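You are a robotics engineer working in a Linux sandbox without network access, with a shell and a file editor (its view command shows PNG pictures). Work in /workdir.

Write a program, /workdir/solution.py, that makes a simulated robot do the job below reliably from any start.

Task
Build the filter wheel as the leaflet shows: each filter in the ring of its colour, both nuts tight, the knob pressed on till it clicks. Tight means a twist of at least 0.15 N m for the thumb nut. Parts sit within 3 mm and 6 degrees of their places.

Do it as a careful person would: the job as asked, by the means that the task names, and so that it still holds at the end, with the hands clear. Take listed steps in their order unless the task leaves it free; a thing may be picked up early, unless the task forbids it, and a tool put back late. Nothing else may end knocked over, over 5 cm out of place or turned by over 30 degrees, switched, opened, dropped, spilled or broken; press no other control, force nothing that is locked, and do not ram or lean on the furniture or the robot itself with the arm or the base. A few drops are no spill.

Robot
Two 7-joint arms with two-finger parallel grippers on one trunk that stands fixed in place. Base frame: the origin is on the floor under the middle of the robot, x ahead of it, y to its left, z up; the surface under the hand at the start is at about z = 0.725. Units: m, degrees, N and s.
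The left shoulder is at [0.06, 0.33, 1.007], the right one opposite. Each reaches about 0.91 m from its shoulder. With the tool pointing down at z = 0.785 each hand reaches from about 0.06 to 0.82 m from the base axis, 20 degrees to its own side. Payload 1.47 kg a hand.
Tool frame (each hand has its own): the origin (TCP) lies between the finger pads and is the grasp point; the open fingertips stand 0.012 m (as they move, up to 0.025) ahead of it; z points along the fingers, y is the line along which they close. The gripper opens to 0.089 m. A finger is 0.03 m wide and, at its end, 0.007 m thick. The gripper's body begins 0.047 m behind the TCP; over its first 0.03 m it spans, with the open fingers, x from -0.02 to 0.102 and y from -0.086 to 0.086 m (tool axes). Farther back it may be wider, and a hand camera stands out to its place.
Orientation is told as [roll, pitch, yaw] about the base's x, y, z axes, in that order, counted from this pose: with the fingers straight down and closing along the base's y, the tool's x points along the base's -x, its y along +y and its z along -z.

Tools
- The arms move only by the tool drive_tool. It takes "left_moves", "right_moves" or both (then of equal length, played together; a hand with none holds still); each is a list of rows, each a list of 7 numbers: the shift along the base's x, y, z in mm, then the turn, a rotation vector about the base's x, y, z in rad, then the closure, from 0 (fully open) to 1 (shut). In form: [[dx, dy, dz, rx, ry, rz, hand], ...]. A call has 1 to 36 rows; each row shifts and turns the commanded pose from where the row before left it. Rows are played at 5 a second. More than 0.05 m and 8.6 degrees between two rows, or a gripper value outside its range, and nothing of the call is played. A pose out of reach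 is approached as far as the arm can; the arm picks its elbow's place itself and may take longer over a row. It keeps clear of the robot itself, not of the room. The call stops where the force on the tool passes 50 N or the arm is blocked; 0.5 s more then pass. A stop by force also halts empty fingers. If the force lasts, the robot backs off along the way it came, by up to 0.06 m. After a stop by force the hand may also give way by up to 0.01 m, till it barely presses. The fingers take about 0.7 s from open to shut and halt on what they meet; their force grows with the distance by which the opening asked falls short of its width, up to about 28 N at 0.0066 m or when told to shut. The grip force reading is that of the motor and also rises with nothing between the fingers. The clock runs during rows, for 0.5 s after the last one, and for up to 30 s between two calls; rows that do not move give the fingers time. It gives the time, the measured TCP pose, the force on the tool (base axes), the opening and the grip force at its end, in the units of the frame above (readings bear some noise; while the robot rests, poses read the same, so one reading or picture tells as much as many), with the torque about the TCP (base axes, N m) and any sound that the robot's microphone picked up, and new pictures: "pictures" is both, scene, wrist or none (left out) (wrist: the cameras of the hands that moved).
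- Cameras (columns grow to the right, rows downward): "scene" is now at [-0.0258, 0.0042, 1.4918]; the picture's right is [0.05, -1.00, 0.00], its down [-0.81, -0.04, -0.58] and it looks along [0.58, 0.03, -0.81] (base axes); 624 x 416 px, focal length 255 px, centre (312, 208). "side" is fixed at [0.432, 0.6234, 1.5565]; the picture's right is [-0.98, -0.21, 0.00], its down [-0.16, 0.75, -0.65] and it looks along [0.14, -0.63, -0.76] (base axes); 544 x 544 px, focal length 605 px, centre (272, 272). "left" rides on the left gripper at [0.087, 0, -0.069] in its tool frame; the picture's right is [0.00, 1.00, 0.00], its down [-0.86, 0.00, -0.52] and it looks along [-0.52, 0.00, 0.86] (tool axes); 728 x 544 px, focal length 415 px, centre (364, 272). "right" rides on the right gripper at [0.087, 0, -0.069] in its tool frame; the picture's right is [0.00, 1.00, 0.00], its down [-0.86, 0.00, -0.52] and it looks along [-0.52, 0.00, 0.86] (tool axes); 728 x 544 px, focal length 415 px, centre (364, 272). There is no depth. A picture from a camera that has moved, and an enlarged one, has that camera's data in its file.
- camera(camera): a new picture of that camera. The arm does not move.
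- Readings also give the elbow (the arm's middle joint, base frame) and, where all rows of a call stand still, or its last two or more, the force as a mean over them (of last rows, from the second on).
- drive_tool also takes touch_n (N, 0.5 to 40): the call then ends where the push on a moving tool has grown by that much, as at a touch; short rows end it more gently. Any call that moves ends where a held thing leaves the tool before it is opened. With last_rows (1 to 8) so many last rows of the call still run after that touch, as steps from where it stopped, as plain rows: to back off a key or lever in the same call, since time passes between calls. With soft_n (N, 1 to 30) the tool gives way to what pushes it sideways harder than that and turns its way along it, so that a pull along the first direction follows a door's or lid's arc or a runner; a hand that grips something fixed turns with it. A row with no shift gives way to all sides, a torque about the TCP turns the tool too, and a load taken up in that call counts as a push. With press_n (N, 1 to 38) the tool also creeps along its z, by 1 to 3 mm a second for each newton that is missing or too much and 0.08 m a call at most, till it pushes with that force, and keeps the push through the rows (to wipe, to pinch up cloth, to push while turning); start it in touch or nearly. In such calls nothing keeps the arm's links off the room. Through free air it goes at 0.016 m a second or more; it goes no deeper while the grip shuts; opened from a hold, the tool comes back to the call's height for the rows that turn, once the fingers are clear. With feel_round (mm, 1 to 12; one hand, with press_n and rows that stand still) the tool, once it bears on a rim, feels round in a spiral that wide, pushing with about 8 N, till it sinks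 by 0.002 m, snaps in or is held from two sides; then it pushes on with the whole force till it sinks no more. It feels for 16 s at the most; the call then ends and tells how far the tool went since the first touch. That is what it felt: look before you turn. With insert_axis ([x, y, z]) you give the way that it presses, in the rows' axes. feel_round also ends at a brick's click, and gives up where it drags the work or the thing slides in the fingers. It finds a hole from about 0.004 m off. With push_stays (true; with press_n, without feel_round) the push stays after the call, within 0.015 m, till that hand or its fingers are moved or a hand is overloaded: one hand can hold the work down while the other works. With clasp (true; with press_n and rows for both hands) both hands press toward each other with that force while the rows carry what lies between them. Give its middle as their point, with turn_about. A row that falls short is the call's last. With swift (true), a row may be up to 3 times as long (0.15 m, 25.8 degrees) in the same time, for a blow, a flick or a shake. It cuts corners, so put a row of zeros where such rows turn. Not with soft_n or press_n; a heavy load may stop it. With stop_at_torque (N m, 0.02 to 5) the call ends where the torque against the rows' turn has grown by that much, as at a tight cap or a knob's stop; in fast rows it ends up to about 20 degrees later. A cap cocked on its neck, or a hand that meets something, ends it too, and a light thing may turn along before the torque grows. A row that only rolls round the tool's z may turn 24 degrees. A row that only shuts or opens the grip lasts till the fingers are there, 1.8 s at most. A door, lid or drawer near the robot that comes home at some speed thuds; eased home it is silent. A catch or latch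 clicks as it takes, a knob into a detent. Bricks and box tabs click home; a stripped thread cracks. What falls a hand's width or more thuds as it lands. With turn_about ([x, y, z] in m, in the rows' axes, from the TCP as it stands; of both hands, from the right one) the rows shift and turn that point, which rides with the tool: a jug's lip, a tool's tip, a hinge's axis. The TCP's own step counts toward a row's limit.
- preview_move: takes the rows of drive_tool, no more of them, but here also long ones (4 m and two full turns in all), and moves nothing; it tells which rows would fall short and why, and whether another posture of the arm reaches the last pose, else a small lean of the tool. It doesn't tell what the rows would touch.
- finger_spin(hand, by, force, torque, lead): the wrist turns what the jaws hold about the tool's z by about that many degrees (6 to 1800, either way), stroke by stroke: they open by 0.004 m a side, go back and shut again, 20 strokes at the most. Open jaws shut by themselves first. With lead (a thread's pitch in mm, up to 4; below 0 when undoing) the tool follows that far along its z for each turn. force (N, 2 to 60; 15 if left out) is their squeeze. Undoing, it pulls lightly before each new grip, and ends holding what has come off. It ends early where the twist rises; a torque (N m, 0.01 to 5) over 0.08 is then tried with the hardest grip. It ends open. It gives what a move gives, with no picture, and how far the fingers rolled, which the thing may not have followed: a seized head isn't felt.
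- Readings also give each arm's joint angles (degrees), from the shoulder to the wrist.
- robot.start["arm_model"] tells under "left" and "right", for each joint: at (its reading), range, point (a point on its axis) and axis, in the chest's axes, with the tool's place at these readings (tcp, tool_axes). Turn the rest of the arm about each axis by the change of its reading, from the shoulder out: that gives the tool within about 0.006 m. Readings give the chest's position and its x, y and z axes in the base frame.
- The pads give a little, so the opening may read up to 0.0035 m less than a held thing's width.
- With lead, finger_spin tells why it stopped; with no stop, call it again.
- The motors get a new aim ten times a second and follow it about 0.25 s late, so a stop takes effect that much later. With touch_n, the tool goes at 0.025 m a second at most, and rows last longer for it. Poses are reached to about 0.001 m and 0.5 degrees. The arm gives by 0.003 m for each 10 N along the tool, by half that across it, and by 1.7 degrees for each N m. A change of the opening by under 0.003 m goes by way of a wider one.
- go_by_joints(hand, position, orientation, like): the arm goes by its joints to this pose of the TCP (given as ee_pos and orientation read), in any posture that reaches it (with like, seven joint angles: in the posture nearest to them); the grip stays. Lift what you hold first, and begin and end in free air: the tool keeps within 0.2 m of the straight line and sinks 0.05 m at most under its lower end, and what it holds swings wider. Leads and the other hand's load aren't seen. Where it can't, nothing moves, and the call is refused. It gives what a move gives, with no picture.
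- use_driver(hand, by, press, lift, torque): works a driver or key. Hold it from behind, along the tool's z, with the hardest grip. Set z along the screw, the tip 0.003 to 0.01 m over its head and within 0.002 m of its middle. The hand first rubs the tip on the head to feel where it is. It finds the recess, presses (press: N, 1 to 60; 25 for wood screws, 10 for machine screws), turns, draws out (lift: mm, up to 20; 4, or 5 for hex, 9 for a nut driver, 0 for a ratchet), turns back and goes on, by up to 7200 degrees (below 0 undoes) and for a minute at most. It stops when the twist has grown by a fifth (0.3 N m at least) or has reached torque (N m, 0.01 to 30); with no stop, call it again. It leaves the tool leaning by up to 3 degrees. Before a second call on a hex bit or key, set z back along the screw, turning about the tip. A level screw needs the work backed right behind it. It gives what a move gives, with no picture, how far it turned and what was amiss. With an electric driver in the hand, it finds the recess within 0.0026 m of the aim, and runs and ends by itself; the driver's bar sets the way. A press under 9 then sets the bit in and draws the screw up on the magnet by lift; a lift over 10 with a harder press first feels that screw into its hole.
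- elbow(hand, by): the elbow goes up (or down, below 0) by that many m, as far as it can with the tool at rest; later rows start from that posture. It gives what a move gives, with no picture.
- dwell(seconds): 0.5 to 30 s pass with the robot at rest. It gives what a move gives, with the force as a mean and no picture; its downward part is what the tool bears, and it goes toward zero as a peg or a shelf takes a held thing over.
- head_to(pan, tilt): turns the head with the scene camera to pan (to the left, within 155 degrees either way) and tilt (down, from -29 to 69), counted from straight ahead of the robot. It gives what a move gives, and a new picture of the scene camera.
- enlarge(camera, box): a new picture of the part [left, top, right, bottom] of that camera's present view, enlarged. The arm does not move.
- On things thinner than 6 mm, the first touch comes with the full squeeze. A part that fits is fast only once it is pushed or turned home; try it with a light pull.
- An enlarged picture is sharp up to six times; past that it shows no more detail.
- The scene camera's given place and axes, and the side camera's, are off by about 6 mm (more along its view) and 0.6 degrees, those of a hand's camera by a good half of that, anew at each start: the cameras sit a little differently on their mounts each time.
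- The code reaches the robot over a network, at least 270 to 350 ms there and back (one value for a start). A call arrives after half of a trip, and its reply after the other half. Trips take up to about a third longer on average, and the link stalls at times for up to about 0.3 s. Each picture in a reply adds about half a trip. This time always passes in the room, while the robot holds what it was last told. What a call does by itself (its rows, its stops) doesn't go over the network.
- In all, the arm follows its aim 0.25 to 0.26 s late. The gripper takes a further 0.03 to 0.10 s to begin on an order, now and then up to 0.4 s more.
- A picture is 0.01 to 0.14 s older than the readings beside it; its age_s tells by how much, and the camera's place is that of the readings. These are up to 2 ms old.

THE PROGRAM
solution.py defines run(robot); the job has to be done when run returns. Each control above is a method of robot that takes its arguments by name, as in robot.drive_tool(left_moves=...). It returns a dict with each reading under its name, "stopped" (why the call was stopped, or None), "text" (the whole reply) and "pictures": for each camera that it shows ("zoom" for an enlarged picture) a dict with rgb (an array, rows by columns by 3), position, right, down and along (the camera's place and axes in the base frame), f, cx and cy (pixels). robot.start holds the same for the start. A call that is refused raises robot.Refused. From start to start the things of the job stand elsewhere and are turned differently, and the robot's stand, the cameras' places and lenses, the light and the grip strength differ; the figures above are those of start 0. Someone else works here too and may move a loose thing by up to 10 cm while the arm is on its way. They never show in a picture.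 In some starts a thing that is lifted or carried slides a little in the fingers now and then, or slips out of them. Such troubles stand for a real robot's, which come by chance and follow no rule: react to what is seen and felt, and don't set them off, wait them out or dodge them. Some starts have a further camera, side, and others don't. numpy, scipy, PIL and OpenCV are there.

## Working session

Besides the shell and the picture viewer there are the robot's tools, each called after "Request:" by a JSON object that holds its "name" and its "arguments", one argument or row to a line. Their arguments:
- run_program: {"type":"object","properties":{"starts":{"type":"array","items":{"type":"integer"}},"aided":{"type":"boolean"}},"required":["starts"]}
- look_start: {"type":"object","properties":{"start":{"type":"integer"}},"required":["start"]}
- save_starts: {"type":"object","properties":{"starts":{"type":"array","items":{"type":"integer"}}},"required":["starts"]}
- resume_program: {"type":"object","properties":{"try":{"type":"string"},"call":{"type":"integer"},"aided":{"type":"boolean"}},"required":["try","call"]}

Start 0 reads:
time: 0.0
left_ee_pos: [0.4572, 0.0728, 0.9968]
left_orientation: [0.0, 0.0, 0.0]
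left_force: [-0.9, -0.2, -0.1]
left_wrist_torque: [-0.01, -0.01, 0.02]
left_gripper_width: 0.0888
left_finger_force: 0.0
left_joint angles: [27.1, -0.4, 5.8, 112.4, 0.0, 68.0, -147.0]
left_elbow: [0.1025, 0.3022, 1.3023]
right_ee_pos: [0.3914, -0.2468, 1.063]
right_orientation: [0.0, 0.0, 0.0]
right_force: [0.4, 0.8, 0.2]
right_wrist_torque: [-0.03, -0.05, 0.0]
right_gripper_width: 0.0888
right_finger_force: 0.2
right_joint angles: [74.5, -41.0, -42.5, 125.1, -26.4, 87.8, -139.1]
right_elbow: [0.0528, -0.4982, 1.2552]
chest position: [-0.0, -0.0001, 1.0069]
chest axes: [[1.0, 0.0004, 0.0], [-0.0004, 1.0, 0.0], [0.0, 0.0, 1.0]]
head pan, tilt: [3.1, 54.3]
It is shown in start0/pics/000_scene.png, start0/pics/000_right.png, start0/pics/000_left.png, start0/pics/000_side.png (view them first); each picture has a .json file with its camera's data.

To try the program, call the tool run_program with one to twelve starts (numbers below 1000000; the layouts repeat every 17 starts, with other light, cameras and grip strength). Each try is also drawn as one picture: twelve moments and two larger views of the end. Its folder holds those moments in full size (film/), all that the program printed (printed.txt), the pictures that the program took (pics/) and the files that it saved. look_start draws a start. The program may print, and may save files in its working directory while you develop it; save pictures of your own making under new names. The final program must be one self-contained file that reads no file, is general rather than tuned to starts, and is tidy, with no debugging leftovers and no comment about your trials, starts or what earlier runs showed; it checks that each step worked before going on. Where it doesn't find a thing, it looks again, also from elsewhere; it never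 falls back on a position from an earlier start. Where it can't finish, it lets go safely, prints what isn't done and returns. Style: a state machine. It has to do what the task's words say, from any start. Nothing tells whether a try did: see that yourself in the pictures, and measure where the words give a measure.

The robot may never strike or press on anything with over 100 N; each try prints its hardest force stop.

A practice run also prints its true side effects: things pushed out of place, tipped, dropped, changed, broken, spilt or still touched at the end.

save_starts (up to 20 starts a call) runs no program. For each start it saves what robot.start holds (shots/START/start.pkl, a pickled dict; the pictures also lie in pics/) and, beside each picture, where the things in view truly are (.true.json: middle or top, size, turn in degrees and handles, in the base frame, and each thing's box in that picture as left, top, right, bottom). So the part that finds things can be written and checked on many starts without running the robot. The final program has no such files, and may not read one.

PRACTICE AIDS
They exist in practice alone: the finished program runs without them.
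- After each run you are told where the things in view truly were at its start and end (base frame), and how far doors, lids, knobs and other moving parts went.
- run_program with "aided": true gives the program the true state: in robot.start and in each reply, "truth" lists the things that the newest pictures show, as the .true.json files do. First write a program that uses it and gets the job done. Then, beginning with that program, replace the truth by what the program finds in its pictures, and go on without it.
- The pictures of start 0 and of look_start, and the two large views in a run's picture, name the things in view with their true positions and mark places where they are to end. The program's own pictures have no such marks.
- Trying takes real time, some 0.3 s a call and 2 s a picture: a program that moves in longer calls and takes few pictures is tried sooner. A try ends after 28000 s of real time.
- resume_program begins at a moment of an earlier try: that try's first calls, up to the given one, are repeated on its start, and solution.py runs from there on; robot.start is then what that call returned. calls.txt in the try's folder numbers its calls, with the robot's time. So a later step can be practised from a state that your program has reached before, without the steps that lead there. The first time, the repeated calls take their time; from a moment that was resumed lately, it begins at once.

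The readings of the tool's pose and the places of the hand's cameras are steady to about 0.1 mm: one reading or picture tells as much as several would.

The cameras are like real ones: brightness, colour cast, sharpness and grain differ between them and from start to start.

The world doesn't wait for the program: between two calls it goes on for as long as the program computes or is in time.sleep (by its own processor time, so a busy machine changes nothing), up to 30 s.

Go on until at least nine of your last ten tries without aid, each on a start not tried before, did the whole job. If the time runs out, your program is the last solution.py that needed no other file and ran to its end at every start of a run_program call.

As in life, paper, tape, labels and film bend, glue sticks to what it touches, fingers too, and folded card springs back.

```bash
cd /workdir; ls -laR . | head -50; cat start0/pics/*.json; nproc; free -g; python3 -V
```

```text
.:
total 16
drwxr-xr-x  4 agent agent 4096 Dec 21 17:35 .
drwxr-xr-x 22 root  root  4096 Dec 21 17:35 ..
drwxr-xr-x  2 agent agent 4096 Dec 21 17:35 pics
drwxr-xr-x  3 agent agent 4096 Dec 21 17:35 start0

./pics:
total 8
drwxr-xr-x 2 agent agent 4096 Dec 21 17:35 .
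drwxr-xr-x 4 agent agent 4096 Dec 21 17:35 ..

./start0:
total 12
drwxr-xr-x 3 agent agent 4096 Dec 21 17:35 .
drwxr-xr-x 4 agent agent 4096 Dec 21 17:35 ..
drwxr-xr-x 2 agent agent 4096 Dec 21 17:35 pics

./start0/pics:
total 1700
drwxr-xr-x 2 agent agent   4096 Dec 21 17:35 .
drwxr-xr-x 3 agent agent   4096 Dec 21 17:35 ..
-rw-r--r-- 1 agent agent    193 Jan  1  1970 000_left.json
-rw-r--r-- 1 agent agent 469445 Jan  1  1970 000_left.png
-rw-r--r-- 1 agent agent    196 Jan  1  1970 000_right.json
-rw-r--r-- 1 agent agent 495586 Jan  1  1970 000_right.png
-rw-r--r-- 1 agent agent    197 Jan  1  1970 000_scene.json
-rw-r--r-- 1 agent agent 334352 Jan  1  1970 000_scene.png
-rw-r--r-- 1 agent agent    198 Jan  1  1970 000_side.json
-rw-r--r-- 1 agent agent 411294 Jan  1  1970 000_side.png
{"position": [0.37, 0.0727, 1.0665], "right": [-0.0004, 1.0, 0.0005], "down": [0.8563, 0.0001, 0.5166], "along": [0.5166, 0.0007, -0.8563], "f": 414.8, "cx": 364.0, "cy": 272.0, "age_s": 0.078}{"position": [0.3049, -0.2476, 1.1313], "right": [-0.0003, 1.0, 0.0003], "down": [0.8561, 0.0001, 0.5168], "along": [0.5168, 0.0005, -0.8561], "f": 414.8, "cx": 364.0, "cy": 272.0, "age_s": 0.075}{"position": [-0.0258, 0.0042, 1.4918], "right": [0.0548, -0.9985, 0.0], "down": [-0.8107, -0.0445, -0.5837], "along": [0.5828, 0.032, -0.812], "f": 255.1, "cx": 312.0, "cy": 208.0, "age_s": 0.087}{"position": [0.432, 0.6234, 1.5565], "right": [-0.9778, -0.2096, 0.0], "down": [-0.1597, 0.7452, -0.6474], "along": [0.1357, -0.6331, -0.7621], "f": 605.1, "cx": 272.0, "cy": 272.0, "age_s": 0.097}2
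               total        used        free      shared  buff/cache   available
Mem:               3           0           3           0           0           3
Swap:              0           0           0
Python 3.13.15
```

View /workdir/start0/pics/000_scene.png

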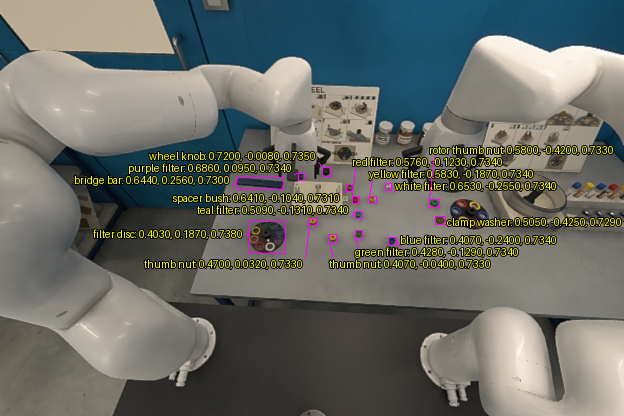

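View /workdir/start0/pics/000_right.png

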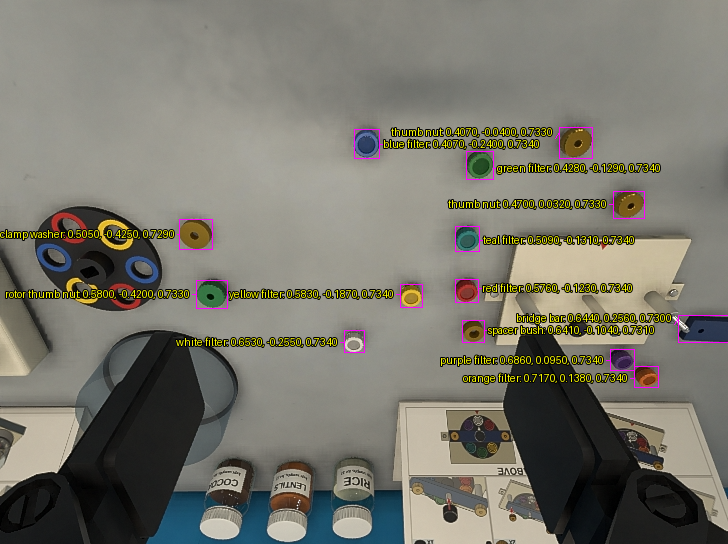

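View /workdir/start0/pics/000_left.png

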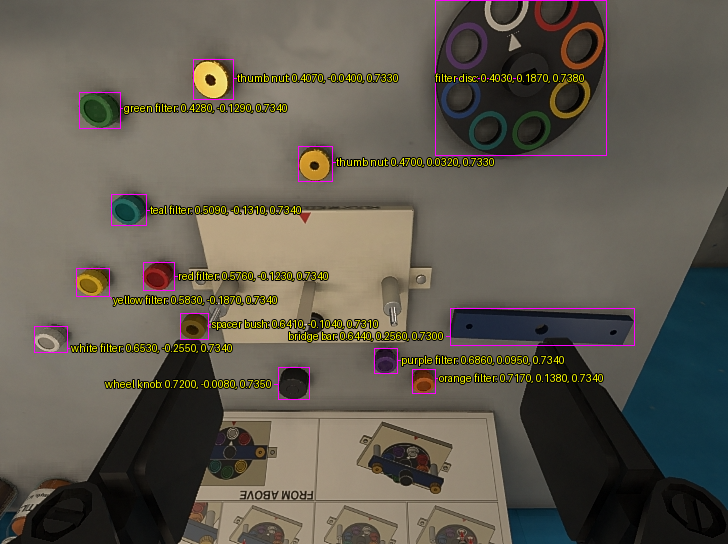

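View /workdir/start0/pics/000_side.png

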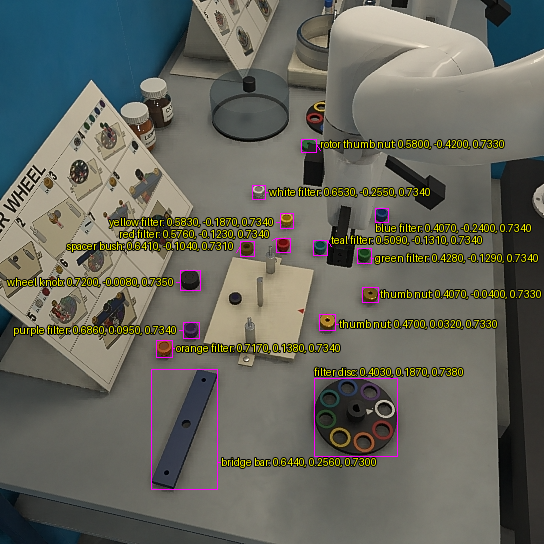

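Request:
{"name": "save_starts", "arguments": {
  "starts": [0,1,2,3,4,5,6,7,8,9,10,11,12,13,14,15,16]
}}

```text
shots/0: start.pkl, pics/000_scene.true.json, pics/000_right.true.json, pics/000_left.true.json, pics/000_side.true.json
shots/1: start.pkl, pics/000_scene.true.json, pics/000_right.true.json, pics/000_left.true.json, pics/000_side.true.json
shots/2: start.pkl, pics/000_scene.true.json, pics/000_right.true.json, pics/000_left.true.json, pics/000_side.true.json
shots/3: start.pkl, pics/000_scene.true.json, pics/000_right.true.json, pics/000_left.true.json, pics/000_side.true.json
shots/4: start.pkl, pics/000_scene.true.json, pics/000_right.true.json, pics/000_left.true.json, pics/000_side.true.json
shots/5: start.pkl, pics/000_scene.true.json, pics/000_right.true.json, pics/000_left.true.json, pics/000_side.true.json
shots/6: start.pkl, pics/000_scene.true.json, pics/000_right.true.json, pics/000_left.true.json, pics/000_side.true.json
shots/7: start.pkl, pics/000_scene.true.json, pics/000_right.true.json, pics/000_left.true.json, pics/000_side.true.json
shots/8: start.pkl, pics/000_scene.true.json, pics/000_right.true.json, pics/000_left.true.json, pics/000_side.true.json
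shots/9: start.pkl, pics/000_scene.true.json, pics/000_right.true.json, pics/000_left.true.json, pics/000_side.true.json
shots/10: start.pkl, pics/000_scene.true.json, pics/000_right.true.json, pics/000_left.true.json, pics/000_side.true.json
shots/11: start.pkl, pics/000_scene.true.json, pics/000_right.true.json, pics/000_left.true.json, pics/000_side.true.json
shots/12: start.pkl, pics/000_scene.true.json, pics/000_right.true.json, pics/000_left.true.json, pics/000_side.true.json
shots/13: start.pkl, pics/000_scene.true.json, pics/000_right.true.json, pics/000_left.true.json, pics/000_side.true.json
shots/14: start.pkl, pics/000_scene.true.json, pics/000_right.true.json, pics/000_left.true.json, pics/000_side.true.json
shots/15: start.pkl, pics/000_scene.true.json, pics/000_right.true.json, pics/000_left.true.json, pics/000_side.true.json
shots/16: start.pkl, pics/000_scene.true.json, pics/000_right.true.json, pics/000_left.true.json, pics/000_side.true.json
```

```bash
cd /workdir; ls -R shots/0; cat shots/0/pics/000_left.true.json | python3 -m json.tool --compact | head -c 6000; echo; python3 -c "
import pickle
s=pickle.load(open('shots/0/start.pkl','rb'))
for k,v in s.items():
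    if k=='pictures':
        for c,p in v.items(): print(c,{kk:(vv if kk!='rgb' else vv.shape) for kk,vv in p.items()})
    else: print(k,':',v)
"; pip list 2>/dev/null
```

```text
shots/0:
pics
start.pkl

shots/0/pics:
000_left.json
000_left.png
000_left.true.json
000_right.json
000_right.png
000_right.true.json
000_scene.json
000_scene.png
000_scene.true.json
000_side.json
000_side.png
000_side.true.json
{"time_s":0.0,"things":[{"name":"spacer bush","centre":[0.641,-0.104,0.731],"size":[0.025,0.024,0.012],"yaw":-22.0,"tilt":0,"foot_top_z":[0.725,0.737],"box":[180,313,208,339]},{"name":"filter disc","centre":[0.403,0.187,0.738],"size":[0.122,0.122,0.026],"yaw":-68.0,"tilt":0,"foot_top_z":[0.725,0.751],"box":[435,0,606,155]},{"name":"purple filter","centre":[0.686,0.095,0.734],"size":[0.024,0.024,0.018],"yaw":12.0,"tilt":0,"foot_top_z":[0.725,0.743],"box":[374,348,397,373]},{"name":"blue filter","centre":[0.407,-0.24,0.734],"size":[0.024,0.024,0.018],"yaw":-103.0,"tilt":0,"foot_top_z":[0.725,0.743]},{"name":"teal filter","centre":[0.509,-0.131,0.734],"size":[0.024,0.024,0.018],"yaw":-119.0,"tilt":0,"foot_top_z":[0.725,0.743],"box":[111,194,146,225]},{"name":"green filter","centre":[0.428,-0.129,0.734],"size":[0.024,0.024,0.018],"yaw":56.0,"tilt":0,"foot_top_z":[0.725,0.743],"box":[79,92,120,128]},{"name":"yellow filter","centre":[0.583,-0.187,0.734],"size":[0.024,0.024,0.018],"yaw":-14.0,"tilt":0,"foot_top_z":[0.725,0.743],"box":[76,268,109,296]},{"name":"orange filter","centre":[0.717,0.138,0.734],"size":[0.024,0.024,0.018],"yaw":-175.0,"tilt":0,"foot_top_z":[0.725,0.743],"box":[412,369,435,393]},{"name":"red filter","centre":[0.576,-0.123,0.734],"size":[0.024,0.024,0.018],"yaw":174.0,"tilt":0,"foot_top_z":[0.725,0.743],"box":[143,262,174,290]},{"name":"white filter","centre":[0.653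,-0.255,0.734],"size":[0.024,0.024,0.018],"yaw":13.0,"tilt":0,"foot_top_z":[0.725,0.743],"box":[34,326,67,352]},{"name":"bridge bar","centre":[0.644,0.256,0.73],"size":[0.184,0.032,0.01],"yaw":-93.0,"tilt":0,"foot_top_z":[0.725,0.735],"box":[450,308,634,345]},{"name":"thumb nut","centre":[0.407,-0.04,0.733],"size":[0.026,0.025,0.016],"yaw":84.0,"tilt":0,"foot_top_z":[0.725,0.741],"box":[193,59,233,99]},{"name":"thumb nut","centre":[0.47,0.032,0.733],"size":[0.026,0.025,0.016],"yaw":134.0,"tilt":0,"foot_top_z":[0.725,0.741],"box":[298,146,332,181]},{"name":"wheel knob","centre":[0.72,-0.008,0.735],"size":[0.032,0.032,0.02],"yaw":-97.0,"tilt":0,"foot_top_z":[0.725,0.745],"box":[278,367,309,399]},{"name":"clamp washer","centre":[0.505,-0.425,0.729],"size":[0.032,0.03,0.009],"yaw":-90.0,"tilt":0,"foot_top_z":[0.725,0.734]},{"name":"rotor thumb nut","centre":[0.58,-0.42,0.733],"size":[0.032,0.03,0.016],"yaw":90.0,"tilt":0,"foot_top_z":[0.725,0.741]}]}

stopped : None
text : time: 0.0
left_ee_pos: [0.4572, 0.0728, 0.9968]
left_orientation: [0.0, 0.0, 0.0]
left_force: [-0.9, -0.2, -0.1]
left_wrist_torque: [-0.01, -0.01, 0.02]
left_gripper_width: 0.0888
left_finger_force: 0.0
left_joint angles: [27.1, -0.4, 5.8, 112.4, 0.0, 68.0, -147.0]
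left_elbow: [0.1025, 0.3022, 1.3023]
right_ee_pos: [0.3914, -0.2468, 1.063]
right_orientation: [0.0, 0.0, 0.0]
right_force: [0.4, 0.8, 0.2]
right_wrist_torque: [-0.03, -0.05, 0.0]
right_gripper_width: 0.0888
right_finger_force: 0.2
right_joint angles: [74.5, -41.0, -42.5, 125.1, -26.4, 87.8, -139.1]
right_elbow: [0.0528, -0.4982, 1.2552]
chest position: [-0.0, -0.0001, 1.0069]
chest axes: [[1.0, 0.0004, 0.0], [-0.0004, 1.0, 0.0], [0.0, 0.0, 1.0]]
head pan, tilt: [3.1, 54.3]
time : 0.0
left_ee_pos : [0.4572, 0.0728, 0.9968]
left_orientation : [0.0, 0.0, 0.0]
left_force : [-0.9, -0.2, -0.1]
left_wrist_torque : [-0.01, -0.01, 0.02]
left_gripper_width : 0.0888
left_finger_force : 0.0
left_joint angles : [27.1, -0.4, 5.8, 112.4, 0.0, 68.0, -147.0]
left_elbow : [0.1025, 0.3022, 1.3023]
right_ee_pos : [0.3914, -0.2468, 1.063]
right_orientation : [0.0, 0.0, 0.0]
right_force : [0.4, 0.8, 0.2]
right_wrist_torque : [-0.03, -0.05, 0.0]
right_gripper_width : 0.0888
right_finger_force : 0.2
right_joint angles : [74.5, -41.0, -42.5, 125.1, -26.4, 87.8, -139.1]
right_elbow : [0.0528, -0.4982, 1.2552]
chest position : [-0.0, -0.0001, 1.0069]
chest axes : [[1.0, 0.0004, 0.0], [-0.0004, 1.0, 0.0], [0.0, 0.0, 1.0]]
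head pan, tilt : [3.1, 54.3]
scene {'position': array([-0.0258,  0.0042,  1.4918]), 'right': array([ 0.0548, -0.9985,  0.    ]), 'down': array([-0.8107, -0.0445, -0.5837]), 'along': array([ 0.5828,  0.032 , -0.812 ]), 'f': 255.1, 'cx': 312.0, 'cy': 208.0, 'age_s': 0.087, 'rgb': (416, 624, 3)}
right {'position': array([ 0.3049, -0.2476,  1.1313]), 'right': array([-3.e-04,  1.e+00,  3.e-04]), 'down': array([8.561e-01, 1.000e-04, 5.168e-01]), 'along': array([ 5.168e-01,  5.000e-04, -8.561e-01]), 'f': 414.8, 'cx': 364.0, 'cy': 272.0, 'age_s': 0.075, 'rgb': (544, 728, 3)}
left {'position': array([0.37  , 0.0727, 1.0665]), 'right': array([-4.e-04,  1.e+00,  5.e-04]), 'down': array([8.563e-01, 1.000e-04, 5.166e-01]), 'along': array([ 5.166e-01,  7.000e-04, -8.563e-01]), 'f': 414.8, 'cx': 364.0, 'cy': 272.0, 'age_s': 0.078, 'rgb': (544, 728, 3)}
side {'position': array([0.432 , 0.6234, 1.5565]), 'right': array([-0.9778, -0.2096,  0.    ]), 'down': array([-0.1597,  0.7452, -0.6474]), 'along': array([ 0.1357, -0.6331, -0.7621]), 'f': 605.1, 'cx': 272.0, 'cy': 272.0, 'age_s': 0.097, 'rgb': (544, 544, 3)}
arm_model : {'left': {'at': [27.13, -0.36, 5.81, 112.4, 0.03, 67.96, -147.05], 'range': [[-175.0, 175.0], [-116.0, 118.0], [-175.0, 175.0], [-3.0, 181.0], [-175.0, 175.0], [-95.0, 178.0], [-175.0, 175.0]], 'point': [[0.06, 0.33, 0.0], [0.06, 0.33, 0.0], [0.0584, 0.3308, 0.293], [0.1024, 0.3023, 0.2933], [0.3933, 0.1139, 0.2366], [0.3933, 0.1139, 0.2366], [0.4571, 0.0726, 0.1396]], 'axis': [[0.0, 0.0, -1.0], [0.4561, 0.8899, 0.0], [0.0056, -0.0029, -1.0], [0.5438, 0.8392, 0.0006], [-0.778, 0.5038, 0.3753], [0.5436, 0.8394, 0.0001], [-0.0001, 0.0, 1.0]], 'slides': [False, False, False, False, False, False, False], 'tcp': [0.4571, 0.0726, -0.0102], 'tool_axes': [[-1.0, -0.0004, -0.0001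], [-0.0004, 1.0, 0.0], [0.0001, 0.0, -1.0]]}, 'right': {'at': [74.47, -41.0, -42.49, 125.12, -26.36, 87.78, -139.11], 'range': [[-175.0, 175.0], [-116.0, 118.0], [-175.0, 175.0], [-3.0, 181.0], [-175.0, 175.0], [-95.0, 178.0], [-175.0, 175.0]], 'point': [[0.06, -0.33, 0.0], [0.06, -0.33, 0.0], [0.0085, -0.5152, 0.2211], [0.0505, -0.4966, 0.2465], [0.3337, -0.2967, 0.3028], [0.3337, -0.2967, 0.3028], [0.3912, -0.247, 0.2058]], 'axis': [[0.0, 0.0, 1.0], [-0.9635, 0.2677, 0.0], [-0.1757, -0.6321, 0.7547], [-0.5739, 0.6886, 0.4432], [0.7553, 0.6543, -0.0384], [-0.6548, 0.7558, -0.0006], [0.0006, -0.0003, -1.0]], 'slides': [False, False, False, False, False, False, False], 'tcp': [0.3913, -0.247, 0.056], 'tool_axes': [[-1.0, -0.0002, -0.0006], [-0.0002, 1.0, -0.0003], [0.0006, -0.0003, -1.0]]}}
```

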